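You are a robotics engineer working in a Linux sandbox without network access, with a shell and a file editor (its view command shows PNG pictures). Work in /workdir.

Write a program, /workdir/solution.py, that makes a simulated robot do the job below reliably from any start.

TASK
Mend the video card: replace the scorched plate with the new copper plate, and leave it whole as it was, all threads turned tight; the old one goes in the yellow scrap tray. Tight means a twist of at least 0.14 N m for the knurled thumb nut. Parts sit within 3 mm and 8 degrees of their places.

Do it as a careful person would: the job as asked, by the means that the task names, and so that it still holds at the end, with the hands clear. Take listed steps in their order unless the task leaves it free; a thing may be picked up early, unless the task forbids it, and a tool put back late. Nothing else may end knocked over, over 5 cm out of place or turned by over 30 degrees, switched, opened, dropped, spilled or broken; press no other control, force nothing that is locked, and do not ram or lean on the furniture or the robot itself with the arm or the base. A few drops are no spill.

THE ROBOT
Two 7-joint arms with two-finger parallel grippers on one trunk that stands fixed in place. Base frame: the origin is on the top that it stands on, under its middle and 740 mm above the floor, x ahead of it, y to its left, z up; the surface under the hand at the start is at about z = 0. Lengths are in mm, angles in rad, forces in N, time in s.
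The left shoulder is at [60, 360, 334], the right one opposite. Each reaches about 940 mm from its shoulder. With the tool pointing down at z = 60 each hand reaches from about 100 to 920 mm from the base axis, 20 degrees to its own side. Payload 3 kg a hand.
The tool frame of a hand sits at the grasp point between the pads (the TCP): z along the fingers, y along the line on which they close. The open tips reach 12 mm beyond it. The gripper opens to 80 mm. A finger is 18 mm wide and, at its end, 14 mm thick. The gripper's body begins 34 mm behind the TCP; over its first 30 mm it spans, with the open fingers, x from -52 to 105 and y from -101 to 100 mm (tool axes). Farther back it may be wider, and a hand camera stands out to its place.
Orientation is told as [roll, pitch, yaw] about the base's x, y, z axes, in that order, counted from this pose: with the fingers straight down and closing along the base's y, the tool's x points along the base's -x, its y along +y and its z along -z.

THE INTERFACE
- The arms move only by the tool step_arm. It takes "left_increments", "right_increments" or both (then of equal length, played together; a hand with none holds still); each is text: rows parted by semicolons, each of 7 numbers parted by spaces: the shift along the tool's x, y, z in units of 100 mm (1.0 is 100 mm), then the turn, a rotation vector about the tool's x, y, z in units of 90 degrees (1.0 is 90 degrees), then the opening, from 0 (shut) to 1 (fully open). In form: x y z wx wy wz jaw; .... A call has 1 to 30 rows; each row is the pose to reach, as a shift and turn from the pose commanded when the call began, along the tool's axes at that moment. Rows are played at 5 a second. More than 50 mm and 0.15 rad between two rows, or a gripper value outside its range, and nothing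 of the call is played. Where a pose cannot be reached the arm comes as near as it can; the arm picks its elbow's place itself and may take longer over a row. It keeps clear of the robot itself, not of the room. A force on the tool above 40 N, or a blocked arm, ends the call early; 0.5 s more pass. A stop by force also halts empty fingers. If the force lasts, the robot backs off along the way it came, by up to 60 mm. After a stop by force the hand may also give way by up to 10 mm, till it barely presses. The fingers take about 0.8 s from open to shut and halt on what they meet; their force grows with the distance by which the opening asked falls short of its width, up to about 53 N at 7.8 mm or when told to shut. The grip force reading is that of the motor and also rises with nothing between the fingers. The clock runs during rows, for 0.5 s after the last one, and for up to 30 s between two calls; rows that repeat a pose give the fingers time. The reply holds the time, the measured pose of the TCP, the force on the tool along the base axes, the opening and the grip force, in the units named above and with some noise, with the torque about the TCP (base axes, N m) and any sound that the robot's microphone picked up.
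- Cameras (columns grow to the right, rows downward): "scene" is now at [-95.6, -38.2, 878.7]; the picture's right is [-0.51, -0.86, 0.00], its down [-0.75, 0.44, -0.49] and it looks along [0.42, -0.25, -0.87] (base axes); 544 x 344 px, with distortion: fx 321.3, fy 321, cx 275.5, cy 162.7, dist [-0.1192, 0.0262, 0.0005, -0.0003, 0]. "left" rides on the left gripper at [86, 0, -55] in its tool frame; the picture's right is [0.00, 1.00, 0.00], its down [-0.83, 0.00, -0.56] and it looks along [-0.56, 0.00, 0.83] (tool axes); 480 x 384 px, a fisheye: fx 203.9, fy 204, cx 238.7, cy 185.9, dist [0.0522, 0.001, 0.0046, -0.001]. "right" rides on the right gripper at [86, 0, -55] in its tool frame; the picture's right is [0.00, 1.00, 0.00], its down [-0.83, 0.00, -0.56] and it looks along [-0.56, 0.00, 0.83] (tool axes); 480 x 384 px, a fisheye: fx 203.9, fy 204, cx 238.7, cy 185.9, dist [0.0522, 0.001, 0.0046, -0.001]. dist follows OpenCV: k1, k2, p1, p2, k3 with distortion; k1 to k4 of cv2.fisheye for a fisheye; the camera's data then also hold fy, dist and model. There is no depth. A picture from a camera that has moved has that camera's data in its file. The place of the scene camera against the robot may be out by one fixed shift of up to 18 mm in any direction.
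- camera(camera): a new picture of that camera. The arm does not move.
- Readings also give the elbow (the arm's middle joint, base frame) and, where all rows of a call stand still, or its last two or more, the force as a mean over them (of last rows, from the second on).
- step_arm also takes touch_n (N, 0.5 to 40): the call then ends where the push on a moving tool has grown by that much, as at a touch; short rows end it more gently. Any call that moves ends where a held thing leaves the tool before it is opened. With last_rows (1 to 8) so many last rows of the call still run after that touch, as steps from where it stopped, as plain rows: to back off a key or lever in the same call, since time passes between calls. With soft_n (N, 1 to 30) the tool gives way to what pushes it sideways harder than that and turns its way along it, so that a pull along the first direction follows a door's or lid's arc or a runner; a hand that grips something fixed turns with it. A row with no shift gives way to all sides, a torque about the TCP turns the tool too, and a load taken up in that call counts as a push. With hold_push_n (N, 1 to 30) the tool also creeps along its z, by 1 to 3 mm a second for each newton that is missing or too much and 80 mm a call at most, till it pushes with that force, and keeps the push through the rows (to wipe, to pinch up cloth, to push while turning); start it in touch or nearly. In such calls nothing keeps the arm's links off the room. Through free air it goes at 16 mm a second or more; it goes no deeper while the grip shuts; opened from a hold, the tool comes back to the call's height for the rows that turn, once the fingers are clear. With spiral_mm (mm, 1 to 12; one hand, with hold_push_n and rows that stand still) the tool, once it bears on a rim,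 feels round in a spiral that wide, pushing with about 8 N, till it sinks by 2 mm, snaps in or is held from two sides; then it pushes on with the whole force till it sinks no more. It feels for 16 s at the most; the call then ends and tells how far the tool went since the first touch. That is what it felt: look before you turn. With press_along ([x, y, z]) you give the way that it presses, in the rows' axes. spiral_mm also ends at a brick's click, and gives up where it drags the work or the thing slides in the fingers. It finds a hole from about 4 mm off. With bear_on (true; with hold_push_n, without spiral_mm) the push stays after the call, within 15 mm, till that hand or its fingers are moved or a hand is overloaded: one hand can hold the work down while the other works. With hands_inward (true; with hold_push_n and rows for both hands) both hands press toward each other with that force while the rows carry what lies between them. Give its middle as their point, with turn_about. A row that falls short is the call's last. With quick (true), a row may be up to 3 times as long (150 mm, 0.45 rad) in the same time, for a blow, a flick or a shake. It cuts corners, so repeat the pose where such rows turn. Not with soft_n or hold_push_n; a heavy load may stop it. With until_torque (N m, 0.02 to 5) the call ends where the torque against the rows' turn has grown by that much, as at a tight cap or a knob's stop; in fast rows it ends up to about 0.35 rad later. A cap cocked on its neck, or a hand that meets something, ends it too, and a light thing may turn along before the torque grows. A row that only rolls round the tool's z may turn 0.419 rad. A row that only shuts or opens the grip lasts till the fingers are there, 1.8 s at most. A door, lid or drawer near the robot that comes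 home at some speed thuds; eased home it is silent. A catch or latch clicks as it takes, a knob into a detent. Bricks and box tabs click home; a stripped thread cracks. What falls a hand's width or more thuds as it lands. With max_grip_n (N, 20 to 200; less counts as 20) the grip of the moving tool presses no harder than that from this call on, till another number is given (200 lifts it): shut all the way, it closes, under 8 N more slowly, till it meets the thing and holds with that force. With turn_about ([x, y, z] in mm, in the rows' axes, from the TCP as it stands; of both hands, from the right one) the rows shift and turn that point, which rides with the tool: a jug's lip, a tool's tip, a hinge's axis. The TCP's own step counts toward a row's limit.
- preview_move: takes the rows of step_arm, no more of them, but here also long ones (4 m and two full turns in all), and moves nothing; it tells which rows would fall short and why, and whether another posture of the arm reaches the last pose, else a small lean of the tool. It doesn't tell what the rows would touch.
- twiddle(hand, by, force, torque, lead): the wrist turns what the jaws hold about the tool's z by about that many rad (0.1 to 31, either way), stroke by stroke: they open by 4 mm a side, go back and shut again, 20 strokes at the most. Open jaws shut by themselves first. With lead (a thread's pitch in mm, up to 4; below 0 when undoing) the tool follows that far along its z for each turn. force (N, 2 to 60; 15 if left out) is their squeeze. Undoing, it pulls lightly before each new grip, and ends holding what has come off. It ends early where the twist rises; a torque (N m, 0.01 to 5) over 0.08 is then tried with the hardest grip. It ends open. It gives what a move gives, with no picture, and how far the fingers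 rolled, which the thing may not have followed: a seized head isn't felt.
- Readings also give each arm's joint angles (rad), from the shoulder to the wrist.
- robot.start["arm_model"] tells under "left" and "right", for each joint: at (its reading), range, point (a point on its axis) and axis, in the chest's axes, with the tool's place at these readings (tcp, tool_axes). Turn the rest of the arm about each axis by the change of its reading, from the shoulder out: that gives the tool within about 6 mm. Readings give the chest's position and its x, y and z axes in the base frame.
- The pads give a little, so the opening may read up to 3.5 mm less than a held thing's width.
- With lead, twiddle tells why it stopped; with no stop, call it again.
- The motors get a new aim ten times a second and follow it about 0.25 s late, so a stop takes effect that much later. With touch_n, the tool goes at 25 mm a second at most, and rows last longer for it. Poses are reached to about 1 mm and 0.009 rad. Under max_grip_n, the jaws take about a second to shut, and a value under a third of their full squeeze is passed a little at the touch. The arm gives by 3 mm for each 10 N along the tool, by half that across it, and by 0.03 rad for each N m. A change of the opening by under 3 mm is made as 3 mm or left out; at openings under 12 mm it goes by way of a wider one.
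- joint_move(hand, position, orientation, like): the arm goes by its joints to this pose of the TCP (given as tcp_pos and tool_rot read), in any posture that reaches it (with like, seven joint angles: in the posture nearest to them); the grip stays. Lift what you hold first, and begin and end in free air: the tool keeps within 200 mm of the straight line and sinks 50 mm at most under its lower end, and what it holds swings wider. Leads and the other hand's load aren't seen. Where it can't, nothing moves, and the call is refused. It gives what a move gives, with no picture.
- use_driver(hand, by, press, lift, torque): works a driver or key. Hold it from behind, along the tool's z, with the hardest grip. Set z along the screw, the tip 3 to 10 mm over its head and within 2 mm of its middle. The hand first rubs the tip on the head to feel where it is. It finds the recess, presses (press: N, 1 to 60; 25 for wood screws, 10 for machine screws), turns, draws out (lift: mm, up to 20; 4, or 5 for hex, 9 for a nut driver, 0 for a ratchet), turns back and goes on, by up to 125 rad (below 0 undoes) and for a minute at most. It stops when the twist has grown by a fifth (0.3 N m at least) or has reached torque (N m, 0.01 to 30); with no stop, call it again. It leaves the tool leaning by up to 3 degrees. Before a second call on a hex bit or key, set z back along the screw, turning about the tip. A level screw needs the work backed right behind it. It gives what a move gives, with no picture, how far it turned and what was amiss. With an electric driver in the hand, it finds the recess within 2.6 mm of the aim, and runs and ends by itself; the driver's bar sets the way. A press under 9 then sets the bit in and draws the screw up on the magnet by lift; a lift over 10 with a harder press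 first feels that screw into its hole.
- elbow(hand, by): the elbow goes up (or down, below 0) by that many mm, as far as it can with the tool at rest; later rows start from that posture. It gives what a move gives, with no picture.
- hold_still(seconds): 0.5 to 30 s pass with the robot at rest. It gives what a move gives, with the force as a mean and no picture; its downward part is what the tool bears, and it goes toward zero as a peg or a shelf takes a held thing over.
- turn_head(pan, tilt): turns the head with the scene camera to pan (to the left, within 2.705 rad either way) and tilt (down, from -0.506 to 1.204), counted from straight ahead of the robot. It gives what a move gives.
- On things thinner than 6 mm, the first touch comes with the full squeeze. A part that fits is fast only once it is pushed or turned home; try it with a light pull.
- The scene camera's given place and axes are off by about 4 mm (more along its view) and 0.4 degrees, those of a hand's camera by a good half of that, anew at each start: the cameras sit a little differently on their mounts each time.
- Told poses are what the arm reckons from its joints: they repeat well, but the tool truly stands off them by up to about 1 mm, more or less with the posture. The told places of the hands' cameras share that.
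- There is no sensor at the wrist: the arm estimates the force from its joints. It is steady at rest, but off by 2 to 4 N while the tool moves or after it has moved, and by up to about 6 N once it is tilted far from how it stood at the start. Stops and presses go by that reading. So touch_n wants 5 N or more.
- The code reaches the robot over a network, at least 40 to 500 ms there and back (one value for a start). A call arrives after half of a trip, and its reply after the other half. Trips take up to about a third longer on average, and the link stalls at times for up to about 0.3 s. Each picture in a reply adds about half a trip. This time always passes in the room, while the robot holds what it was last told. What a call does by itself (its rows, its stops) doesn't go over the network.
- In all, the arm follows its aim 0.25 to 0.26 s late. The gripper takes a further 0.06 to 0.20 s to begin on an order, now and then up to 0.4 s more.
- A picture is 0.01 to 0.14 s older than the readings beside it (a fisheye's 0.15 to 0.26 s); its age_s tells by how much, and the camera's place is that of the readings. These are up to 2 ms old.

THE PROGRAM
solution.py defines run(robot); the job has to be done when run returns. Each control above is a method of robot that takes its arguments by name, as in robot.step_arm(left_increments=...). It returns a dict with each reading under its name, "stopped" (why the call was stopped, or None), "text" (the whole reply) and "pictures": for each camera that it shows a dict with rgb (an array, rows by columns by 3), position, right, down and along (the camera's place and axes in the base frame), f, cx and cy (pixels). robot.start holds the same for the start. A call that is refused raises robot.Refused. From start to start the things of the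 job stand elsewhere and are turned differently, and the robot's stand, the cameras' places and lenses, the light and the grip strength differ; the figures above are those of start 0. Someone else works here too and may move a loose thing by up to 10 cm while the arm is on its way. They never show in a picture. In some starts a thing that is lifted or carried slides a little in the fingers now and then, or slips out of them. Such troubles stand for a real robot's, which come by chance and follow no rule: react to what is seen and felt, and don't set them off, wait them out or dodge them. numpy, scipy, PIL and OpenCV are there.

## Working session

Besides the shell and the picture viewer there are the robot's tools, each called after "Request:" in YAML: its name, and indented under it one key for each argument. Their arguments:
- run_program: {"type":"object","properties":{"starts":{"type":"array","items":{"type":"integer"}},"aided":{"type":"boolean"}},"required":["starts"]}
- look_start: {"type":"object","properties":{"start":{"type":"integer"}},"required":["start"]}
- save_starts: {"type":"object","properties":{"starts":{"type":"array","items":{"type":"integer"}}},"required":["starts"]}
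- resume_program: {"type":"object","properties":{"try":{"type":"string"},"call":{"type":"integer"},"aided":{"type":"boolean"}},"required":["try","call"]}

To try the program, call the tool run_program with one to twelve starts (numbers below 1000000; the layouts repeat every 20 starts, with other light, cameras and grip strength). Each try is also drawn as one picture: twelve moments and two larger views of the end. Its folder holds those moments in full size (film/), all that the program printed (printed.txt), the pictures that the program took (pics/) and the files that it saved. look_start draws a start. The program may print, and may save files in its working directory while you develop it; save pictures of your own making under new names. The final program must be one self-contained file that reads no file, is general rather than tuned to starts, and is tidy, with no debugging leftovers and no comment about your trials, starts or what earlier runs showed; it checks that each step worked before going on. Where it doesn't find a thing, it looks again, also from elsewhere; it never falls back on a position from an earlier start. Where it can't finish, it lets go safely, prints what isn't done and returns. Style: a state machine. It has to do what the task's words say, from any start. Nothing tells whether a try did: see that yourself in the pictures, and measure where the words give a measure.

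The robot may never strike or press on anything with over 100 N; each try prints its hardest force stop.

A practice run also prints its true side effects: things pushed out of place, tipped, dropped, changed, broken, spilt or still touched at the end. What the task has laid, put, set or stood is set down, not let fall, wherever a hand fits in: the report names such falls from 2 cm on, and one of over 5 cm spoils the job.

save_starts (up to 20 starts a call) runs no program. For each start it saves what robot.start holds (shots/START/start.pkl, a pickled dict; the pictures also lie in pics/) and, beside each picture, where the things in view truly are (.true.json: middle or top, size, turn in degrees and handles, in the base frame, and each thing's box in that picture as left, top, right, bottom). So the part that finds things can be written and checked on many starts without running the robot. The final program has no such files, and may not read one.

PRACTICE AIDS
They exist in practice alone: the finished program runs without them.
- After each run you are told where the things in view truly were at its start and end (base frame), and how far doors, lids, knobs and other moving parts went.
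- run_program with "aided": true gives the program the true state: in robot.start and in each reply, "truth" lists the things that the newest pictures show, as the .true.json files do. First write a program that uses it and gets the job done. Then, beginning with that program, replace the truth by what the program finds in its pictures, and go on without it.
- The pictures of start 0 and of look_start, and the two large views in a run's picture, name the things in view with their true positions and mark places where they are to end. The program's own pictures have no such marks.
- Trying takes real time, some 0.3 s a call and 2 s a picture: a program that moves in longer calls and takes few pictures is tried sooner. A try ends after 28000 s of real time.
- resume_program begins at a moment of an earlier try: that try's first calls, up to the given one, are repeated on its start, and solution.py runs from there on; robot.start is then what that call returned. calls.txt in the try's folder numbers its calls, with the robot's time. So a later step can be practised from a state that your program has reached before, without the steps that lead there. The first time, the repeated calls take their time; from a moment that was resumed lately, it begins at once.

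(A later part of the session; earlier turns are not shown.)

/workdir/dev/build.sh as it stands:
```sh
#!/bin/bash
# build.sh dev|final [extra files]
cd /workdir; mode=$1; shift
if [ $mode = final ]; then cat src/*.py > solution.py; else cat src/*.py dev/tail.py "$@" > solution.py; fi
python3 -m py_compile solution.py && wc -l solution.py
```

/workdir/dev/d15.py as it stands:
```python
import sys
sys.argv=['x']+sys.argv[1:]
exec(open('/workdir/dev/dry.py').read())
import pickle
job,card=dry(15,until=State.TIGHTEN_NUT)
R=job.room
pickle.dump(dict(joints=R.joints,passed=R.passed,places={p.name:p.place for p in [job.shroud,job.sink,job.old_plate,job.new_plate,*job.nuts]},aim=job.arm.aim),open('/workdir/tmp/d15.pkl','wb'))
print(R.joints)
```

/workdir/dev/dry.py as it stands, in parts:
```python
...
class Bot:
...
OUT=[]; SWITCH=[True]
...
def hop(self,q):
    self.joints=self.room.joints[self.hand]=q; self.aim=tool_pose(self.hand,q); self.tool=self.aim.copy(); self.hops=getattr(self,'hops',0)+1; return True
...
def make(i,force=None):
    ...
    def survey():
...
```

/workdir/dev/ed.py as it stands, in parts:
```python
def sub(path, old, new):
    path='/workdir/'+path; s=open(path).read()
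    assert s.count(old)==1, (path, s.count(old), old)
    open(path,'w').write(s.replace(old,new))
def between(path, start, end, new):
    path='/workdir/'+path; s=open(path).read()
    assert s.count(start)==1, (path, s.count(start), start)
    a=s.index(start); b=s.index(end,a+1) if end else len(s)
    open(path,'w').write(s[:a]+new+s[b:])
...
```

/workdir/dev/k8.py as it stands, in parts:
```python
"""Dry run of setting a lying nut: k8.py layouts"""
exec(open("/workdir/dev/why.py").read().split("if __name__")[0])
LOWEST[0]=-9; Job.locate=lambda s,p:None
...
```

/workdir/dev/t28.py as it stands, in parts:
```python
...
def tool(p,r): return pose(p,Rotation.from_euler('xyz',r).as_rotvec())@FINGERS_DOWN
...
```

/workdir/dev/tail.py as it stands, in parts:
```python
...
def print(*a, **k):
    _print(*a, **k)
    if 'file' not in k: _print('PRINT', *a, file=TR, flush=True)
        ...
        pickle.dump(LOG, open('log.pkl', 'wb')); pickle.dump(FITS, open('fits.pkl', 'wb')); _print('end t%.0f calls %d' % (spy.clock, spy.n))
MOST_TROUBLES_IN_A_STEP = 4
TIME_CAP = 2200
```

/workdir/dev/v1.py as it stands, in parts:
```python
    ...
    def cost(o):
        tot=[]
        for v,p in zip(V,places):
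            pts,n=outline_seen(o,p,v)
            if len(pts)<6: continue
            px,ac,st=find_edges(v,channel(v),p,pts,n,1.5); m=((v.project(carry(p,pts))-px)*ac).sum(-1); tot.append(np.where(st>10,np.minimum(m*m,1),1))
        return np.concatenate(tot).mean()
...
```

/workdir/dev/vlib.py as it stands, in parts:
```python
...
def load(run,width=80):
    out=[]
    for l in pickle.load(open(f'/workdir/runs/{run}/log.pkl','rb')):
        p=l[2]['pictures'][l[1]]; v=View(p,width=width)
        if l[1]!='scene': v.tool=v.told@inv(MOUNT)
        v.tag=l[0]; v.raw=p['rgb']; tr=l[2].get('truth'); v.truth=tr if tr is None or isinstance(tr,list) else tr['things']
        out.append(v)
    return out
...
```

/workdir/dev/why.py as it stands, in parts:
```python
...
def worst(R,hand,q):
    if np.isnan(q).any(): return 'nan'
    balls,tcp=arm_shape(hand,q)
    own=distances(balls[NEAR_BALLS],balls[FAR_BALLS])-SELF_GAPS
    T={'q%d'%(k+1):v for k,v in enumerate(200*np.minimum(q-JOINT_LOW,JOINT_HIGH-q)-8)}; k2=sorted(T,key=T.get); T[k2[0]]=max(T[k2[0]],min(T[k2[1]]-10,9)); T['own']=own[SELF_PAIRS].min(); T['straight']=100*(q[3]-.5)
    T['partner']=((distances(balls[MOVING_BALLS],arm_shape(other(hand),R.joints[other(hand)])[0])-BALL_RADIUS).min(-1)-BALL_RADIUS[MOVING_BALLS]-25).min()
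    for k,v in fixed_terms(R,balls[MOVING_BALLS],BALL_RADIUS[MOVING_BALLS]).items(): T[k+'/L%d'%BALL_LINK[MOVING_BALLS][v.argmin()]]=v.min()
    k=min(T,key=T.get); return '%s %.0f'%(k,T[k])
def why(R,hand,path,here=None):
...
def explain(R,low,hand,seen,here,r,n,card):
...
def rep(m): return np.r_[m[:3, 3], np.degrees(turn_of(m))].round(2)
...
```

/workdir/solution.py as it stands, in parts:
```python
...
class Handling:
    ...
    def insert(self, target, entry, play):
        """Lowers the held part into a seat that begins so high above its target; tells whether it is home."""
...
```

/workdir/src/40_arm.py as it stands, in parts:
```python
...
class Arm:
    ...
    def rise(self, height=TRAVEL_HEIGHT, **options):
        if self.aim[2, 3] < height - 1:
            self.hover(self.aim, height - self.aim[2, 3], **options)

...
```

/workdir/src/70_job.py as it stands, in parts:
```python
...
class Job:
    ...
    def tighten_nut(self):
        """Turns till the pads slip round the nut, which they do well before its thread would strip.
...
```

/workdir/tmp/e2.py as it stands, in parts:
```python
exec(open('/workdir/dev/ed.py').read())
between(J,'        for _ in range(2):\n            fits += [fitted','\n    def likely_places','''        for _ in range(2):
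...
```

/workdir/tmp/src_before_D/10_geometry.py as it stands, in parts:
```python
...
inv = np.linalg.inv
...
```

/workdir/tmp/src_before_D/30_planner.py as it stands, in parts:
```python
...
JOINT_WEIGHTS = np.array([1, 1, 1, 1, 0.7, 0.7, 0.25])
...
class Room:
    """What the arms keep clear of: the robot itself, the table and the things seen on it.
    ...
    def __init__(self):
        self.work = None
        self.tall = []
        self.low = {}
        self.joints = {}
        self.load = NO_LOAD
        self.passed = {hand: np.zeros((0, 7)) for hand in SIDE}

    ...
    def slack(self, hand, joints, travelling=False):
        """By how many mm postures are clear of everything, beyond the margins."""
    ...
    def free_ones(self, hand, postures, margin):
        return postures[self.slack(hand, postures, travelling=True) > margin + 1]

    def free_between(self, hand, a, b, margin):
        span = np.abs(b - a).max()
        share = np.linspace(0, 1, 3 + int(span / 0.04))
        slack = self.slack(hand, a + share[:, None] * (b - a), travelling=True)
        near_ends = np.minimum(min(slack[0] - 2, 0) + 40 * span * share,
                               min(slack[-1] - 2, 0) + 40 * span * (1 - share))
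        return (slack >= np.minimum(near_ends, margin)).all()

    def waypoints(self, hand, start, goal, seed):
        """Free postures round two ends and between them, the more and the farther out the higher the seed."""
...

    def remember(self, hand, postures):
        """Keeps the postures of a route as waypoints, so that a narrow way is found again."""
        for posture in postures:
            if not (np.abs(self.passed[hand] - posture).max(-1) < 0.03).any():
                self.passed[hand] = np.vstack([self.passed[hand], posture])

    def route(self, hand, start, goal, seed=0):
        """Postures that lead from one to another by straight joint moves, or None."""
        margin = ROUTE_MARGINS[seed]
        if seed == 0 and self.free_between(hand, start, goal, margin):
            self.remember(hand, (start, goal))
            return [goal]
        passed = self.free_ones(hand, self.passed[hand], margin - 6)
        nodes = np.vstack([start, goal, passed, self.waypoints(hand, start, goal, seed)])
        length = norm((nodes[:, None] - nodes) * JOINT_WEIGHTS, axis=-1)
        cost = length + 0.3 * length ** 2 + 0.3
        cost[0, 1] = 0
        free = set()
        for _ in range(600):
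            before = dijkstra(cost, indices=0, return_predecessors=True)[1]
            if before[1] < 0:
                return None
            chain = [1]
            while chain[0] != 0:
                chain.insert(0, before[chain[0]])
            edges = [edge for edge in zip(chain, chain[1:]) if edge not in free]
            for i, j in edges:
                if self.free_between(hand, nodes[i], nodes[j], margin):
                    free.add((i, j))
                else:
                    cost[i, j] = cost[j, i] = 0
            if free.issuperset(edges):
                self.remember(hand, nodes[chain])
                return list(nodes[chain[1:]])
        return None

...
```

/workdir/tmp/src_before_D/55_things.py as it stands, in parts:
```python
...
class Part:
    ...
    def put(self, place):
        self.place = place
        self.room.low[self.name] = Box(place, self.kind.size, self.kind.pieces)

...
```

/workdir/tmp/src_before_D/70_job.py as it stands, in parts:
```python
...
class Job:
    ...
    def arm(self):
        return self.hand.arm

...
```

```bash
cd /workdir; export OMP_NUM_THREADS=1; (timeout 1500 python3 dev/dry.py 15 v > tmp/dry15.txt 2>&1 &); timeout 570 python3 dev/dry.py 6,16 v; cat tmp/dry15.txt
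```

```text
6 left SURVEY F+ hops 15 slack 11 2s {'right': -2.8, 'left': -2.2} low views 4 
6 left UNDO_NUT0 F+ hops 1 slack 9 11s stroke -3.9 tilt 0.00 
6 left PARK_NUT0 F+ hops 0 slack 9 7s [-285. -120. -120.]
6 left UNDO_NUT1 F+ hops 3 slack 9 13s stroke -3.9 tilt 0.00 
6 left PARK_NUT1 F+ hops 0 slack 9 1s [-240. -300. -120.]
6 left PARK_COOLER F+ hops 5 slack -8 4s [-210.   30.   60.]
6 left PARK_COOLER F+ hops 3 slack 9 4s [-240. -195.   30.]
6 left SCRAP_OLD_PLATE F- hops 10 slack 9 5s 
6 left FIT_NEW_PLATE n hops 9 slack 7 2s 
6 left SEAT_COOLER n hops 3 slack 9 4s 
6 left SEAT_COOLER n hops 3 slack 8 2s 
6 left SET_NUT1 F+ hops 4 slack 10 9s 
6 left TIGHTEN_NUT1 F+ hops 1 slack 12 9s stroke 3.9 tilt 0.00 
6 left SET_NUT0 F+ hops 3 slack 8 10s 
6 left TIGHTEN_NUT0 F+ hops 1 slack 17 8s stroke 3.9 tilt 0.00 
6 left INSPECT F+ hops 10 slack 5 1s 
16 right SURVEY F+ hops 14 slack 16 2s {'right': -2.3, 'left': -2.8} low views 4 
16 right UNDO_NUT0 n hops 3 slack 12 4s stroke -1.6 tilt 0.20 
16 right PARK_NUT0 n hops 0 slack 14 11s [ 285. -135.   60.]
16 right UNDO_NUT1 second nut TROUBLE the arm found no way 3s
16 left UNDO_NUT1 n hops 7 slack 18 7s stroke -0.8 tilt 0.00 
16 left PARK_NUT1 n hops 0 slack 13 0s [  15. -105.   30.]
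16 left PARK_COOLER n hops 1 slack 7 3s [ 285. -240.    0.]
16 left PARK_COOLER n hops 2 slack 10 2s [ 105. -165.   30.]
16 left SCRAP_OLD_PLATE n hops 3 slack 9 7s 
16 left FIT_NEW_PLATE n hops 6 slack 6 4s 
16 left SEAT_COOLER n hops 2 slack 10 1s 
16 left SEAT_COOLER n hops 2 slack 7 2s 
16 left SET_NUT1 n hops 2 slack 14 2s 
16 left TIGHTEN_NUT1 n hops 1 slack 17 1s stroke 0.8 tilt 0.00 
16 left SET_NUT0 n hops 3 slack 19 2s 
16 left TIGHTEN_NUT0 n hops 1 slack 20 1s stroke 1.6 tilt 0.00 
16 left INSPECT n hops 5 slack 33 0s 
15 right SURVEY F- hops 24 slack 1 12s {'right': -3.8, 'left': -4.7} low views 3 
15 right UNDO_NUT0 F- hops 4 slack 9 3s stroke -0.8 tilt 0.25 
15 right PARK_NUT0 F- hops 0 slack 8 14s [  75. -270.    0.]
15 right UNDO_NUT1 F- hops 4 slack 3 96s stroke -1.6 tilt 0.00 
15 right PARK_NUT1 F- hops 0 slack 1 2s [-270.   30.   90.]
15 right PARK_COOLER F- hops 4 slack 2 12s [-180.  105.    0.]
```

```bash
cd /workdir; ls shots/15 shots/15/pics; ls runs | grep -E "start(15|35|55|75|95|115)$"; for r in $(ls runs | grep -E "start(15|35|55|75|95|115)$"); do echo $r; tail -5 runs/$r/printed.txt; done; python3 -c "
import cv2,glob
f=sorted(glob.glob('shots/15/pics/*scene*.png'))[0]; im=cv2.imread(f); cv2.imwrite('tmp/m.png',cv2.resize(im,None,fx=2,fy=2,interpolation=cv2.INTER_CUBIC))"; cat dev/top.py | head -40
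```

```text
shots/15:
pics
start.pkl

shots/15/pics:
000_left.json
000_left.png
000_left.true.json
000_right.json
000_right.png
000_right.true.json
000_scene.json
000_scene.png
000_scene.true.json
002_start15
013_start15
016_start15
017_start15
030_start15
002_start15
013_start15
find the card, the tray and the copper plate: the card is not to be seen
Not done: find the card, the tray and the copper plate
end t218 calls 163
016_start15
undo the thumb nuts: the arm found no way
undo the thumb nuts: the arm found no way
undo the thumb nuts: the arm found no way
Not done: undo the thumb nuts
end t107 calls 73
017_start15
end t75 calls 52
030_start15
exec(open("/workdir/dev/dry.py").read())
def P(p): p=np.asarray(p); return np.stack([330-p[...,1]*0.4, 270-p[...,0]*0.4],-1).round().astype(np.int32)
def poly(im,m,l,w,col,fill=False):
    pts=P(carry(m,[(-l/2,-w/2,0),(l/2,-w/2,0),(l/2,w/2,0),(-l/2,w/2,0)]))
    cv2.fillPoly(im,[pts],col) if fill else cv2.polylines(im,[pts],True,col,1,cv2.LINE_AA)
def top(i):
    room,card,L=room_for(i); im=np.full((420,660,3),255,np.uint8)
    poly(im,card@level(25,60),670,270,(255,220,180),True)
    for y in (-360,360):
        poly(im,level(10,y),210,190,(90,90,90)); cv2.circle(im,tuple(P((60,y)).tolist()),int(94*.4),(0,0,0),1)
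    cv2.circle(im,tuple(P((0,0)).tolist()),20,(0,0,0),-1); poly(im,level(-16,0),178,54,(0,0,0))
    poly(im,card,216,84,(0,120,0),True); poly(im,card,160,58,(0,0,220),True)
    poly(im,card@level(288,121),104,104,(0,200,230),True); poly(im,at_height(L['copper plate'],0),40,40,(0,100,200),True)
    poly(im,L['copper plate']@level(39,0),150,70,(200,100,255))
    f=inv(room.tall[0].to_box)
    for z in (-150,150): cv2.line(im,*[tuple(P(carry(f,(x,-10,z))).tolist()) for x in (-210,210)],(160,0,160),2 if z<0 else 1)
    cv2.putText(im,str(i),(10,25),0,0.8,(0,0,0),2); return im
if __name__=='__main__' and sys.argv[0].endswith('top.py'):
    sheet([top(i) for i in eval(sys.argv[1])],3)tail: cannot open 'runs/002_start15/printed.txt' for reading: No such file or directory
tail: cannot open 'runs/030_start15/printed.txt' for reading: No such file or directory
```

View /workdir/tmp/m.png

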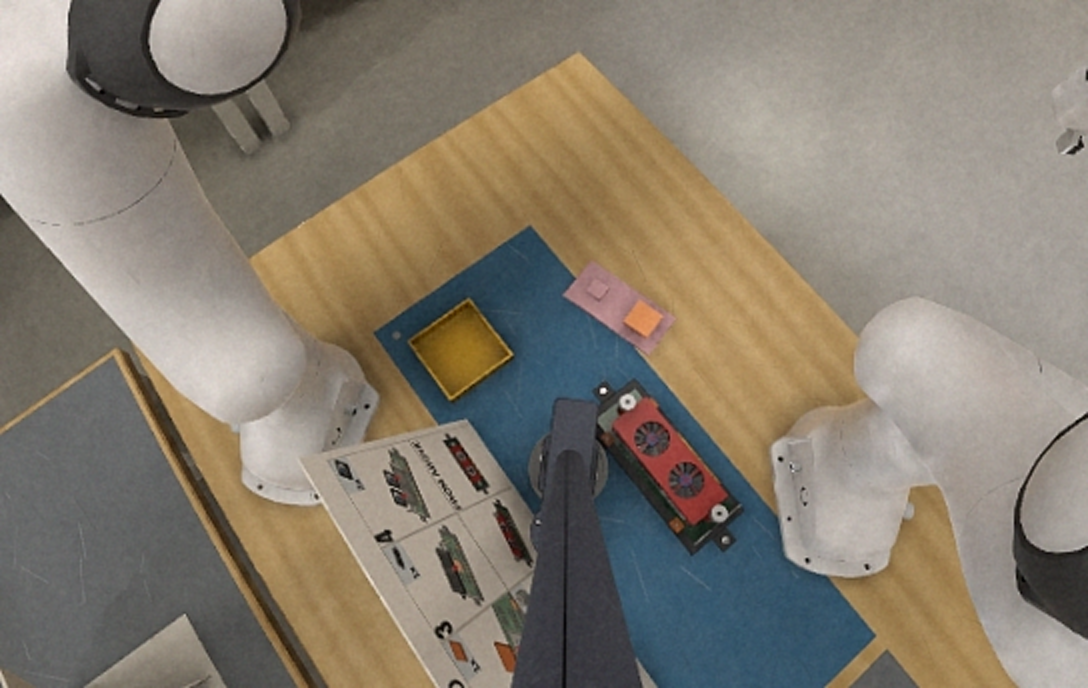

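```bash
cd /workdir; sleep 240; cat tmp/dry15.txt; cat dev/mkdrop.py; cat dev/x_drop.py | head -50
```

```text
15 right SURVEY F- hops 24 slack 1 12s {'right': -3.8, 'left': -4.7} low views 3 
15 right UNDO_NUT0 F- hops 4 slack 9 3s stroke -0.8 tilt 0.25 
15 right PARK_NUT0 F- hops 0 slack 8 14s [  75. -270.    0.]
15 right UNDO_NUT1 F- hops 4 slack 3 96s stroke -1.6 tilt 0.00 
15 right PARK_NUT1 F- hops 0 slack 1 2s [-270.   30.   90.]
15 right PARK_COOLER F- hops 4 slack 2 12s [-180.  105.    0.]
15 right PARK_COOLER F- hops 9 slack 3 10s [ 240. -240.    0.]
15 right SCRAP_OLD_PLATE n hops 12 slack 11 13s HIGH 
15 right FIT_NEW_PLATE F- hops 5 slack 2 8s 
15 right SEAT_COOLER F- hops 12 slack 6 7s HIGH 
15 right SEAT_COOLER F- hops 18 slack 2 24s HIGH 
15 right SET_NUT1 F- hops 5 slack 6 12s 
15 right TIGHTEN_NUT1 F+ hops 14 slack 12 15s stroke 0.8 tilt 0.00 
15 right SET_NUT0 first nut TROUBLE the arm found no way HIGH 240s
"""Writes dev/x_drop.py: practice of the recovery, by opening the fingers on the way. mkdrop.py "{layout: (state, part, share)}" """
import pickle,sys
S={tuple(pickle.load(open(f'/workdir/shots/{i}/start.pkl','rb'))['left_tcp_pos']):v for i,v in eval(sys.argv[1]).items()}
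open('/workdir/dev/x_drop.py','w').write('''
DROPS = %r
_play, _bring, ARMED, USED = Arm.play, Handling.bring, [None], []
def bring(self, targets):
    start = JOB.robot.start['left_tcp_pos']
    for key, (state, name, share) in DROPS.items():
        if norm(np.subtract(key, start)) < 1.5 and STATE[0] == state and name in self.carried.name and not USED: ARMED[0] = share
    try: return _bring(self, targets)
    finally: ARMED[0] = None
def play(self, rows, **o):
    if ARMED[0] is None or o or USED: return _play(self, rows, **o)
    k = int(ARMED[0] * (len(rows) - 2)); USED.append(1); trace('PRINT practice drop at row', k, 'of', len(rows))
    _play(self, rows[:k] + [(tool, min(1.0, (self.width + 16) / 80)) for tool, _ in rows[k:k + 3]])
    return False
Arm.play, Handling.bring = play, bring
''' % S)

DROPS = {(514.1, -37.6, 290.7): ('PARK_COOLER', 'sink', 0.5), (549.5, -43.8, 282.6): ('SEAT_COOLER', 'shroud', 0.8), (555.6, -34.6, 341.5): ('SCRAP_OLD_PLATE', 'plate', 0.05), (602.9, -103.4, 300.1): ('FIT_NEW_PLATE', 'plate', 0.7), (620.3, 266.1, 359.3): ('PARK_NUT', 'first', 0.7), (613.0, 190.5, 363.7): ('SET_NUT', 'second', 0.75), (615.1, 189.1, 298.0): ('SEAT_COOLER', 'sink', 0.5), (566.8, 251.8, 367.8): ('PARK_COOLER', 'shroud', 0.25), (633.6, -51.4, 269.6): ('PARK_NUT', 'first', 0), (375.8, 461.7, 321.8): ('PARK_COOLER', 'sink', 0)}
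_play, _bring, ARMED, USED = Arm.play, Handling.bring, [None], []
def bring(self, targets):
    start = JOB.robot.start['left_tcp_pos']
    for key, (state, name, share) in DROPS.items():
        if norm(np.subtract(key, start)) < 1.5 and STATE[0] == state and name in self.carried.name and not USED: ARMED[0] = share
    try: return _bring(self, targets)
    finally: ARMED[0] = None
def play(self, rows, **o):
    if ARMED[0] is None or o or USED: return _play(self, rows, **o)
    k = int(ARMED[0] * (len(rows) - 2)); USED.append(1); trace('PRINT practice drop at row', k, 'of', len(rows))
    _play(self, rows[:k] + [(tool, min(1.0, (self.width + 16) / 80)) for tool, _ in rows[k:k + 3]])
    return False
Arm.play, Handling.bring = play, bring
```

```bash
cd /workdir; export OMP_NUM_THREADS=1; pkill -f dry.py; ls dev | tr '\n' ' '; cat > dev/d15b.py <<'EOF'
exec(open("/workdir/dev/why.py").read().split("if __name__")[0])
job,card=make(15,'right'); job.survey(); R=job.room; S=pickle.load(open('/workdir/tmp/d15.pkl','rb'))
for p in [job.shroud,job.sink,job.old_plate,job.new_plate,*job.nuts]: p.put(S['places'][p.name]); p.fitted=True
R.passed=S['passed']
for h,a in job.arms.items(): a.hop(S['joints'][h])
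print('passed',len(R.passed['right']),job.arm.joints,[rep(inv(card)@n.place) for n in job.nuts])
_route=Room.route
def route(s,hand,a,b,seed=0):
    t=time.time(); r=_route(s,hand,a,b,seed); print('    route',seed,b,None if r is None else len(r),'%.0fs'%(time.time()-t),flush=True); return r
Room.route=route
_pl=Room.plans
def pl(s,hand,*a,**k):
    t=time.time(); r=_pl(s,hand,*a,**k); seen=[]
    for p in r:
        if all(np.abs((p[0]-q)*JOINT_WEIGHTS).max()>0.5 for q in seen): seen.append(p[0])
    print('  plans',len(r),'%.0fs'%(time.time()-t)); [print('       ',q) for q in seen[:8]]; return r
Room.plans=pl
if __name__=='__main__' and sys.argv[0].endswith('d15b.py'):
  for step in sys.argv[1:]:
    job.part=job.nuts[int(step[-1])]; print('==',step)
    try: getattr(job,step[:-1])(); print(job.arm.joints,OUT)
    except Trouble as e:
        print('TROUBLE',e)
        for R_,low,hand,seen,here,r in ALL[-2:]: explain(R_,low,hand,seen,here,r,8,card)
EOF
(timeout 560 python3 dev/d15b.py set_nut0 tighten_nut0 > tmp/a1.txt 2>&1 &); timeout 560 python3 dev/d15b.py tighten_nut1 set_nut0; cat tmp/a1.txt
```

```text
all.sh base.py build.sh c1.py d15.py dry.py ed.py ex1.py ex2.py ex3.py ex4.py ex5.py ex6.py exlib.py f1.py g1.py g2.py g3.py g4.py g5.py g6.py k1.py k2.py k3.py k4.py k5.py k6.py k7.py k8.py k9.py kin.py kin_fit.py l1.py l2.py lib.py low.py ly.py ly2.py mkdrop.py mont.py mv.py only_survey.py ortho.py rl.py s1.py s2.py s3.py t1.py t10.py t11.py t12.py t13.py t14.py t15.py t16.py t17.py t2.py t20.py t21.py t22.py t23.py t24.py t25.py t26.py t27.py t28.py t2lib.py t3.py t30.py t31.py t32.py t4.py t40.py t41.py t42.py t43.py t5.py t6.py t7.py t8.py t9.py tail.py top.py tr.py tr.sh v1.py v2.py v3.py vlib.py w2.py why.py x7.py x8.py x9.py x_base.py x_drop.py x_guard.py x_hops.py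 x_nuts.py x_own.py x_rim.py x_sink.py x_sink2.py x_sink3.py xlib.py z1.py passed 51 [ 0.57 -0.1   1.4   2.8  -2.86 -0.38 -0.65] [array([  75., -105.,   24.,    0.,    0.,   30.]), array([-86.,  -0.,  81.,   0.,   0.,  90.])]
== tighten_nut1
  plans 145 2s
        [ 0.54  0.34  1.79  2.88  2.35 -0.47  0.59]
        [-2.61 -0.32 -1.35  2.87  2.38 -0.46  0.55]
    route 0 [ 0.54  0.34  1.79  2.88  2.35 -0.47  0.59] None 9s
    route 1 [ 0.54  0.34  1.79  2.88  2.35 -0.47  0.59] None 10s
    route 0 [-2.61 -0.32 -1.35  2.87  2.38 -0.46  0.55] None 9s
    route 1 [-2.61 -0.32 -1.35  2.87  2.38 -0.46  0.55] None 10s
    route 0 [ 0.52  0.3   1.79  2.86  2.41 -0.45  0.51] None 9s
    route 1 [ 0.52  0.3   1.79  2.86  2.41 -0.45  0.51] None 10s
    route 0 [-2.61 -0.31 -1.35  2.87  2.39 -0.46  0.67] None 9s
    route 1 [-2.61 -0.31 -1.35  2.87  2.39 -0.46  0.67] None 10s
    route 0 [ 0.52  0.3   1.79  2.86  2.42 -0.45  0.63] None 9s
    route 1 [ 0.52  0.3   1.79  2.86  2.42 -0.45  0.63] 5 7s
[ 1.1   0.21  1.26  2.91  2.25 -0.26  0.88] ["{'right': -3.8, 'left': -4.7}", 'low views 3', 'stroke 0.8 tilt 0.00']
== set_nut0
  plans 95 3s
        [ 1.64  0.14 -0.66  2.66 -2.78 -0.49  0.39]
        [-0.55  0.44  1.68  2.79  2.55 -0.37 -0.69]
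        [-1.33 -0.16  2.29  2.67 -2.72 -0.5   0.31]
        [-0.88  0.11  1.73  2.81 -2.78 -0.27 -1.33]
        [-0.35  0.13  1.15  2.76 -2.75 -0.35 -1.93]
        [ 2.36  0.16 -1.32  2.72 -2.76 -0.41  0.95]
        [ 2.35  0.15 -1.3   2.72 -2.77 -0.41 -1.13]
        [ 0.52  0.14  0.32  2.68 -2.75 -0.48 -2.41]
    route 0 [ 1.64  0.14 -0.66  2.66 -2.78 -0.49  0.39] None 6s
    route 1 [ 1.64  0.14 -0.66  2.66 -2.78 -0.49  0.39] None 6s
    route 0 [-0.55  0.44  1.68  2.79  2.55 -0.37 -0.69] None 4s
    route 1 [-0.55  0.44  1.68  2.79  2.55 -0.37 -0.69] None 5s
    route 0 [-1.33 -0.16  2.29  2.67 -2.72 -0.5   0.31] None 6s
    route 1 [-1.33 -0.16  2.29  2.67 -2.72 -0.5   0.31] None 6s
    route 0 [-0.88  0.11  1.73  2.81 -2.78 -0.27 -1.33] None 7s
    route 1 [-0.88  0.11  1.73  2.81 -2.78 -0.27 -1.33] None 7s
    route 0 [-0.35  0.13  1.15  2.76 -2.75 -0.35 -1.93] None 7s
    route 1 [-0.35  0.13  1.15  2.76 -2.75 -0.35 -1.93] None 7s
    route 0 [ 2.36  0.16 -1.32  2.72 -2.76 -0.41  0.95] None 6s
    route 1 [ 2.36  0.16 -1.32  2.72 -2.76 -0.41  0.95] None 6s
    route 2 [ 1.64  0.14 -0.66  2.66 -2.78 -0.49  0.39] None 8s
    route 2 [-0.55  0.44  1.68  2.79  2.55 -0.37 -0.69] None 6s
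    route 2 [-1.33 -0.16  2.29  2.67 -2.72 -0.5   0.31] None 8s
    route 2 [-0.88  0.11  1.73  2.81 -2.78 -0.27 -1.33] None 8s
    route 2 [-0.35  0.13  1.15  2.76 -2.75 -0.35 -1.93] None 8s
    route 2 [ 2.36  0.16 -1.32  2.72 -2.76 -0.41  0.95] None 7s
  plans 228 3s
        [-0.54  0.38  1.62  2.77  2.71 -0.35 -0.89]
        [-0.27  0.36  1.5   2.72  2.59 -0.46  1.99]
        [-0.36 -0.45  1.59  2.74 -2.63 -0.42  1.03]
        [ 0.52  0.14  0.32  2.68 -2.75 -0.48 -2.41]
        [-0.35  0.13  1.15  2.76 -2.75 -0.35 -1.93]
        [-0.52  0.21  1.77  2.79  2.71 -0.32 -3.33]
        [ 1.64  0.14 -0.66  2.66 -2.78 -0.49  0.39]
        [ 2.76  0.4  -1.49  2.72 -2.76 -0.41  1.19]
    route 0 [-0.54  0.38  1.62  2.77  2.71 -0.35 -0.89] None 4s
    route 1 [-0.54  0.38  1.62  2.77  2.71 -0.35 -0.89] None 5s
    route 0 [-0.27  0.36  1.5   2.72  2.59 -0.46  1.99] None 4s
    route 1 [-0.27  0.36  1.5   2.72  2.59 -0.46  1.99] None 5s
    route 0 [-0.36 -0.45  1.59  2.74 -2.63 -0.42  1.03] None 8s
    route 1 [-0.36 -0.45  1.59  2.74 -2.63 -0.42  1.03] None 7s
    route 0 [ 0.52  0.14  0.32  2.68 -2.75 -0.48 -2.41] None 6s
    route 1 [ 0.52  0.14  0.32  2.68 -2.75 -0.48 -2.41] None 6s
    route 0 [-0.35  0.13  1.15  2.76 -2.75 -0.35 -1.93] None 7s
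    route 1 [-0.35  0.13  1.15  2.76 -2.75 -0.35 -1.93] None 7s
    route 0 [-0.52  0.21  1.77  2.79  2.71 -0.32 -3.33] None 6s
    route 1 [-0.52  0.21  1.77  2.79  2.71 -0.32 -3.33] None 8s
    route 2 [-0.54  0.38  1.62  2.77  2.71 -0.35 -0.89] None 6s
    route 2 [-0.27  0.36  1.5   2.72  2.59 -0.46  1.99] None 6s
    route 2 [-0.36 -0.45  1.59  2.74 -2.63 -0.42  1.03] None 8s
    route 2 [ 0.52  0.14  0.32  2.68 -2.75 -0.48 -2.41] None 8s
    route 2 [-0.35  0.13  1.15  2.76 -2.75 -0.35 -1.93] None 8s
    route 2 [-0.52  0.21  1.77  2.79  2.71 -0.32 -3.33] None 9s
TROUBLE the arm found no way
  options 30 found 89 here None
   [('OK mast/L7', 11), ('OK q5', 5), ('OK own', 4), ('path mast/L4', 3), ('path q7', 2), ('path q5', 2), ('OK q6', 2), ('OK shroud/L7', 1)]
   9.0 OK own 9 at 1/18 [ 153. -144.   97.] [-0.33  0.1   1.07  2.85 -2.5  -0.21 -1.72] (of 91) grip [0. 0.] p0.25 -> [ 86. -63.] y75
   10.6 OK mast/L7 18 at 14/18 [ 86. -63.  75.] [ 0.9   0.17  0.69  2.7   2.55 -0.08  0.33] (of 67) grip [0. 0.] p0.25 -> [ 86. -63.] y45
   0.0 OK own 2 at 7/18 [ 152. -145.   54.] [ 1.8   0.29 -0.91  2.83 -2.06 -0.26  1.14] (of 49) grip [0. 0.] p0.00 -> [ 86. -63.] y75
   12.1 OK q5 11 at 5/18 [ 152. -145.   18.] [ 0.5   0.49  0.3   2.61 -2.76 -0.2  -2.48] (of 30) grip [0. 0.] p0.25 -> [ 86. -63.] y15
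   8.1 OK mast/L7 12 at 14/18 [ 86. -63.  74.] [ 2.13  0.29 -0.94  2.74 -1.97 -0.33  1.39] (of 34) grip [0. 0.] p0.12 -> [ 86. -63.] y15
   13.0 path mast/L4 -16 at 17/22 [ 86. -63.  94.] [ 1.52 -0.03  0.25  2.92  1.73  0.02  1.35] (of 91) grip [0. 0.] p0.25 -> [ 86. -63.] y75
   0.0 OK mast/L7 3 at 14/18 [ 86. -63.  73.] [ 2.32  0.47 -1.05  2.6  -2.16 -0.49  0.66] (of 38) grip [0. 0.] p0.00 -> [ 86. -63.] y75
   9.0 OK q5 9 at 0/22 [ 153. -144.  115.] [ 1.17  0.03 -0.24  2.74 -2.79 -0.37  1.39] (of 54) grip [0. 0.] p0.12 -> [ 86. -63.] y75
   3.1 OK mast/L7 5 at 14/18 [ 86. -63.  73.] [ 2.38  0.52 -1.11  2.62 -2.08 -0.53  1.11] (of 49) grip [0. 0.] p0.00 -> [ 86. -63.] y15
   9.7 OK q6 9 at 0/20 [ 153. -144.  115.] [ 1.94  0.19 -1.    2.68 -2.65 -0.51  0.23] (of 24) grip [0. 0.] p0.12 -> [ 86. -63.] y-15
  options 24 found 222 here None
   [('OK q6', 11), ('OK q5', 5), ('OK own', 2), ('OK col0/L7', 2), ('OK q7', 1), ('OK mast/L4', 1), ('OK q3', 1), ('OK stud', 1)]
   9.0 OK own 9 at 1/11 [ 153. -144.   97.] [-0.33  0.1   1.07  2.85 -2.5  -0.21 -1.72] (of 91) grip [0. 0.] p0.25 -> [ 86. -63.] y75
   10.6 OK col0/L7 22 at 8/11 [ 152. -145.   74.] [ 0.2   0.22  0.46  2.81 -2.39 -0.22 -2.44] (of 67) grip [0. 0.] p0.25 -> [ 86. -63.] y45
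   11.2 OK q6 16 at 10/11 [ 153. -144.  115.] [ 1.94  0.13 -1.04  2.72 -2.61 -0.46  0.67] (of 34) grip [0. 0.] p0.12 -> [ 86. -63.] y45
   12.7 OK q6 9 at 0/11 [ 153. -144.  115.] [ 2.08  0.23 -1.17  2.69 -2.55 -0.53  0.11] (of 24) grip [0. 0.] p0.12 -> [ 86. -63.] y15
   13.9 OK q6 15 at 10/11 [ 153. -144.  115.] [-0.17  0.28  1.54  2.76  2.47 -0.46  0.15] (of 51) grip [0. 0.] p0.00 -> [ 86. -63.] y75
   15.3 OK col0/L7 23 at 7/11 [ 152. -145.   56.] [-0.81 -0.44  2.05  2.74 -2.5  -0.23  0.91] (of 38) grip [0. 0.] p0.25 -> [ 86. -63.] y-165
   15.8 OK q6 14 at 10/11 [ 153. -144.  115.] [-0.17  0.29  1.54  2.76  2.46 -0.46 -1.41] (of 50) grip [0. 0.] p0.00 -> [ 86. -63.] y165
   17.0 OK q6 17 at 9/10 [ 153. -144.  115.] [-0.15  0.25  1.51  2.75  2.53 -0.45 -2.53] (of 22) grip [0. 0.] p0.00 -> [ 86. -63.] y105
passed 51 [ 0.57 -0.1   1.4   2.8  -2.86 -0.38 -0.65] [array([  75., -105.,   24.,    0.,    0.,   30.]), array([-86.,  -0.,  81.,   0.,   0.,  90.])]
== set_nut0
  plans 95 3s
        [ 1.64  0.14 -0.66  2.66 -2.78 -0.49  0.39]
        [-1.33 -0.16  2.29  2.67 -2.72 -0.5   0.31]
        [-0.88  0.11  1.73  2.81 -2.78 -0.27 -1.33]
        [-0.55  0.44  1.68  2.79  2.55 -0.37 -0.69]
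        [-0.35  0.13  1.15  2.76 -2.75 -0.35 -1.93]
        [ 2.35  0.15 -1.3   2.72 -2.77 -0.41 -1.13]
        [ 2.36  0.16 -1.32  2.72 -2.76 -0.41  0.95]
        [ 0.52  0.14  0.32  2.68 -2.75 -0.48 -2.41]
    route 0 [ 1.64  0.14 -0.66  2.66 -2.78 -0.49  0.39] 2 1s
  plans 9 0s
        [ 1.38  0.32 -0.48  2.69 -2.44 -0.34 -0.04]
[ 2.17  0.21 -0.93  2.6  -2.47 -0.45  1.42] ["{'right': -3.8, 'left': -4.7}", 'low views 3']
== tighten_nut0
  plans 165 1s
        [ 0.72  0.19  0.47  2.58 -2.71 -0.4   1.31]
        [ 2.27  0.28 -0.92  2.52 -2.67 -0.5   1.47]
        [ 1.18  0.18 -0.03  2.58 -2.54 -0.46  0.99]
        [ 0.04  0.47  1.48  2.64  2.42 -0.4  -3.49]
        [ 1.74  0.21 -0.63  2.62 -2.31 -0.52  0.75]
        [-0.79 -0.3   2.13  2.53 -2.6  -0.51  1.39]
        [ 0.62 -0.37  1.12  2.99  0.83  0.46 -1.69]
        [-0.81  0.36  2.05  2.99 -0.81  0.45 -0.73]
    route 0 [ 0.72  0.19  0.47  2.58 -2.71 -0.4   1.31] 2 0s
[ 0.74  0.32  0.45  2.56 -2.73 -0.28  1.3 ] ["{'right': -3.8, 'left': -4.7}", 'low views 3', 'stroke 0.8 tilt 0.25']
```

```bash
cd /workdir; export OMP_NUM_THREADS=1; cat > dev/d15c.py <<'EOF'
exec(open("/workdir/dev/d15b.py").read())
job.part=job.nuts[1]; n0=len(R.passed['right']); q0=job.arm.joints.copy(); job.tighten_nut()
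print('new passed'); print(R.passed['right'][n0:], R.slack('right',R.passed['right'][n0:],True))
job.arm.rise(); q=job.arm.joints; print('after rise',q,R.slack('right',q,True),worst(R,'right',q),job.arm.tool[:3,3])
N=np.vstack([q0,R.passed['right'][n0:],q])
for m in (15,10,4): print(m,[R.free_between('right',a,b,m) for a,b in zip(N,N[1:])])
for a,b in zip(N,N[1:]): print(R.slack('right',a+np.linspace(0,1,12)[:,None]*(b-a),True).round())
pickle.dump(dict(q=q,passed=R.passed),open('/workdir/tmp/d15c.pkl','wb'))
EOF
timeout 500 python3 dev/d15c.py | tail -28
```

```text
    route 0 [ 0.54  0.34  1.79  2.88  2.35 -0.47  0.59] None 8s
    route 1 [ 0.54  0.34  1.79  2.88  2.35 -0.47  0.59] None 9s
    route 0 [-2.61 -0.32 -1.35  2.87  2.38 -0.46  0.55] None 8s
    route 1 [-2.61 -0.32 -1.35  2.87  2.38 -0.46  0.55] None 9s
    route 0 [ 0.52  0.3   1.79  2.86  2.41 -0.45  0.51] None 8s
    route 1 [ 0.52  0.3   1.79  2.86  2.41 -0.45  0.51] None 9s
    route 0 [-2.61 -0.31 -1.35  2.87  2.39 -0.46  0.67] None 9s
    route 1 [-2.61 -0.31 -1.35  2.87  2.39 -0.46  0.67] None 9s
    route 0 [ 0.52  0.3   1.79  2.86  2.42 -0.45  0.63] None 8s
    route 1 [ 0.52  0.3   1.79  2.86  2.42 -0.45  0.63] 5 7s
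new passed
[[ 0.57 -0.1   1.4   2.8  -2.86 -0.38 -0.65]
 [ 1.26  0.23  1.01  2.68 -2.47 -0.45 -0.81]
 [ 0.92  0.62  1.64  2.71 -0.48  0.68 -0.89]
 [ 0.79  0.26  1.8   2.7  -0.32  0.66 -1.4 ]
 [ 1.    0.34  2.01  2.8   2.11 -0.05  0.56]
 [ 0.52  0.3   1.79  2.86  2.42 -0.45  0.63]] [-7.82 16.91 41.64 22.58 39.99 11.6 ]
after rise [ 0.51  0.26  1.78  2.85  2.5  -0.43  0.54] 5.393121363557526 mast/L4 5 [ -39.17 -178.67  115.  ]
15 [np.True_, np.True_, np.False_, np.True_, np.False_, np.True_, np.True_]
10 [np.True_, np.True_, np.True_, np.True_, np.True_, np.True_, np.True_]
4 [np.True_, np.True_, np.True_, np.True_, np.True_, np.True_, np.True_]
[-8. -8. -8. -8. -8. -8. -8. -8. -8. -8. -8. -8.]
[-8. -1.  6.  5.  4.  6.  7.  9. 13. 18. 18. 17.]
[17. 37. 46. 33. 20. 13. 11. 14. 18. 26. 36. 42.]
[42. 40. 38. 36. 35. 33. 31. 29. 28. 26. 24. 23.]
[23. 20. 16. 17. 25. 26. 13. 13. 22. 26. 33. 40.]
[40. 39. 38. 36. 33. 29. 25. 22. 19. 16. 14. 12.]
[12. 11. 11. 10.  9.  9.  8.  8.  7.  7.  6.  5.]
```

```bash
cd /workdir; export OMP_NUM_THREADS=1; python3 - <<'EOF'
exec(open('/workdir/dev/ed.py').read())
between(P,"    def remember(self","    def route(self",'''    def remember(self, hand, postures):
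        """Adds the postures of a route to the arm's trail, so that a narrow way is found again."""
        for posture in postures:
            if not (np.abs(self.trail[hand][-3:] - posture).max(-1) < 0.03).any():
                self.trail[hand] = np.vstack([self.trail[hand][-200:], posture])

''')
sub(P,"self.passed = {hand","self.trail = {hand")
sub(P,"""        passed = self.free_ones(hand, self.passed[hand], margin - 6)
        nodes = np.vstack([start, goal, passed, self.waypoints(hand, start, goal, seed)])
""","""        trail = self.free_ones(hand, self.trail[hand], margin - 6)
        nodes = np.vstack([start, goal, trail, self.waypoints(hand, start, goal, seed)])
""")
sub(P,"""        cost[0, 1] = 0
""","""        steps = 2 + np.arange(len(trail) - 1)
        cost[steps, steps + 1] = cost[steps + 1, steps] = cost[steps, steps + 1] / (1 + 4 * seed)
        cost[0, 1] = 0
""")
import re
for f in ('dev/d15.py','dev/d15b.py','dev/d15c.py'):
    s=open(f).read().replace('R.passed','R.trail'); open(f,'w').write(s)
EOF
grep -n "def remember" -A8 src/30_planner.py; (timeout 900 python3 dev/dry.py 15 v > tmp/dry15.txt 2>&1 &); timeout 560 python3 dev/d15b.py tighten_nut1 set_nut0 tighten_nut0 | cut -c1-150 | grep -v "^        \["
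```

```text
239:    def remember(self, hand, postures):
240-        """Adds the postures of a route to the arm's trail, so that a narrow way is found again."""
241-        for posture in postures:
242-            if not (np.abs(self.trail[hand][-3:] - posture).max(-1) < 0.03).any():
243-                self.trail[hand] = np.vstack([self.trail[hand][-200:], posture])
244-
245-    def route(self, hand, start, goal, seed=0):
246-        """Postures that lead from one to another by straight joint moves, or None."""
247-        margin = ROUTE_MARGINS[seed]
passed 51 [ 0.57 -0.1   1.4   2.8  -2.86 -0.38 -0.65] [array([  75., -105.,   24.,    0.,    0.,   30.]), array([-86.,  -0.,  81.,   0.,   0.,  90.])]
== tighten_nut1
  plans 145 2s
    route 0 [ 0.54  0.34  1.79  2.88  2.35 -0.47  0.59] None 8s
    route 1 [ 0.54  0.34  1.79  2.88  2.35 -0.47  0.59] None 8s
    route 0 [-2.61 -0.32 -1.35  2.87  2.38 -0.46  0.55] None 9s
    route 1 [-2.61 -0.32 -1.35  2.87  2.38 -0.46  0.55] 16 6s
[-2.06 -0.22 -1.85  2.92  2.22 -0.27  0.78] ["{'right': -3.8, 'left': -4.7}", 'low views 3', 'stroke 0.8 tilt 0.00']
== set_nut0
  plans 95 3s
    route 0 [ 1.64  0.14 -0.66  2.66 -2.78 -0.49  0.39] None 7s
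    route 1 [ 1.64  0.14 -0.66  2.66 -2.78 -0.49  0.39] 18 1s
  plans 9 0s
[ 2.17  0.21 -0.93  2.6  -2.47 -0.45  1.42] ["{'right': -3.8, 'left': -4.7}", 'low views 3', 'stroke 0.8 tilt 0.00']
== tighten_nut0
  plans 165 1s
    route 0 [ 0.72  0.19  0.47  2.58 -2.71 -0.4   1.31] 2 0s
[ 0.74  0.32  0.45  2.56 -2.73 -0.28  1.3 ] ["{'right': -3.8, 'left': -4.7}", 'low views 3', 'stroke 0.8 tilt 0.00', 'stroke 0.8 tilt 0.25']
```

```bash
cd /workdir; cat tmp/dry15.txt; ps aux | grep dry.py | head -3
```

```text
15 right SURVEY F- hops 24 slack 1 11s {'right': -3.8, 'left': -4.7} low views 3 
15 right UNDO_NUT0 F- hops 4 slack 9 3s stroke -0.8 tilt 0.25 
15 right PARK_NUT0 F- hops 0 slack 8 13s [  75. -270.    0.]
15 right UNDO_NUT1 F+ hops 19 slack 6 88s stroke -0.8 tilt 0.00 
15 right PARK_NUT1 F+ hops 0 slack 1 2s [-270.   30.   90.]
15 right PARK_COOLER F- hops 22 slack 2 14s [-180.  105.    0.]
15 right PARK_COOLER F- hops 9 slack 3 9s [ 240. -240.    0.]
15 right SCRAP_OLD_PLATE n hops 12 slack 11 11s HIGH 
15 right FIT_NEW_PLATE F- hops 5 slack 2 8s 
15 right SEAT_COOLER F- hops 12 slack 6 6s HIGH 
15 right SEAT_COOLER F- hops 18 slack 2 20s HIGH 
15 right SET_NUT1 F- hops 11 slack 6 11s 
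15 right TIGHTEN_NUT1 F+ hops 23 slack 12 26s stroke 0.8 tilt 0.00 
15 right SET_NUT0 F- hops 28 slack 8 12s 
15 right TIGHTEN_NUT0 F- hops 4 slack 17 2s stroke 0.8 tilt 0.25 
15 right INSPECT F- hops 6 slack 9 1s 
agent    17216  0.0  0.0   4320  2600 ?        S    23:35   0:00 grep dry.py
```

```bash
cd /workdir; sed -i 's/^MOST_TROUBLES_IN_A_STEP = 4/MOST_TROUBLES_IN_A_STEP = 6/; s/^TIME_CAP = 2200/TIME_CAP = 2800/' dev/tail.py; python3 dev/mkdrop.py "{0:('PARK_COOLER','sink',0.4),1:('SEAT_COOLER','shroud',0.7),2:('SCRAP_OLD_PLATE','plate',0.3),3:('FIT_NEW_PLATE','plate',0.6),4:('PARK_NUT','first',0.5),5:('SET_NUT','second',0.6),11:('SET_NUT','first',0.3),13:('PARK_NUT','second',0.2)}" && dev/build.sh dev dev/x_drop.py && python3 -c "import sys; sys.path.insert(0,'.'); import os; os.chdir('tmp'); exec(open('../solution.py').read()); print('ok')"; cp -r src tmp/src_run033
```

```text
2260 solution.py
ok
```

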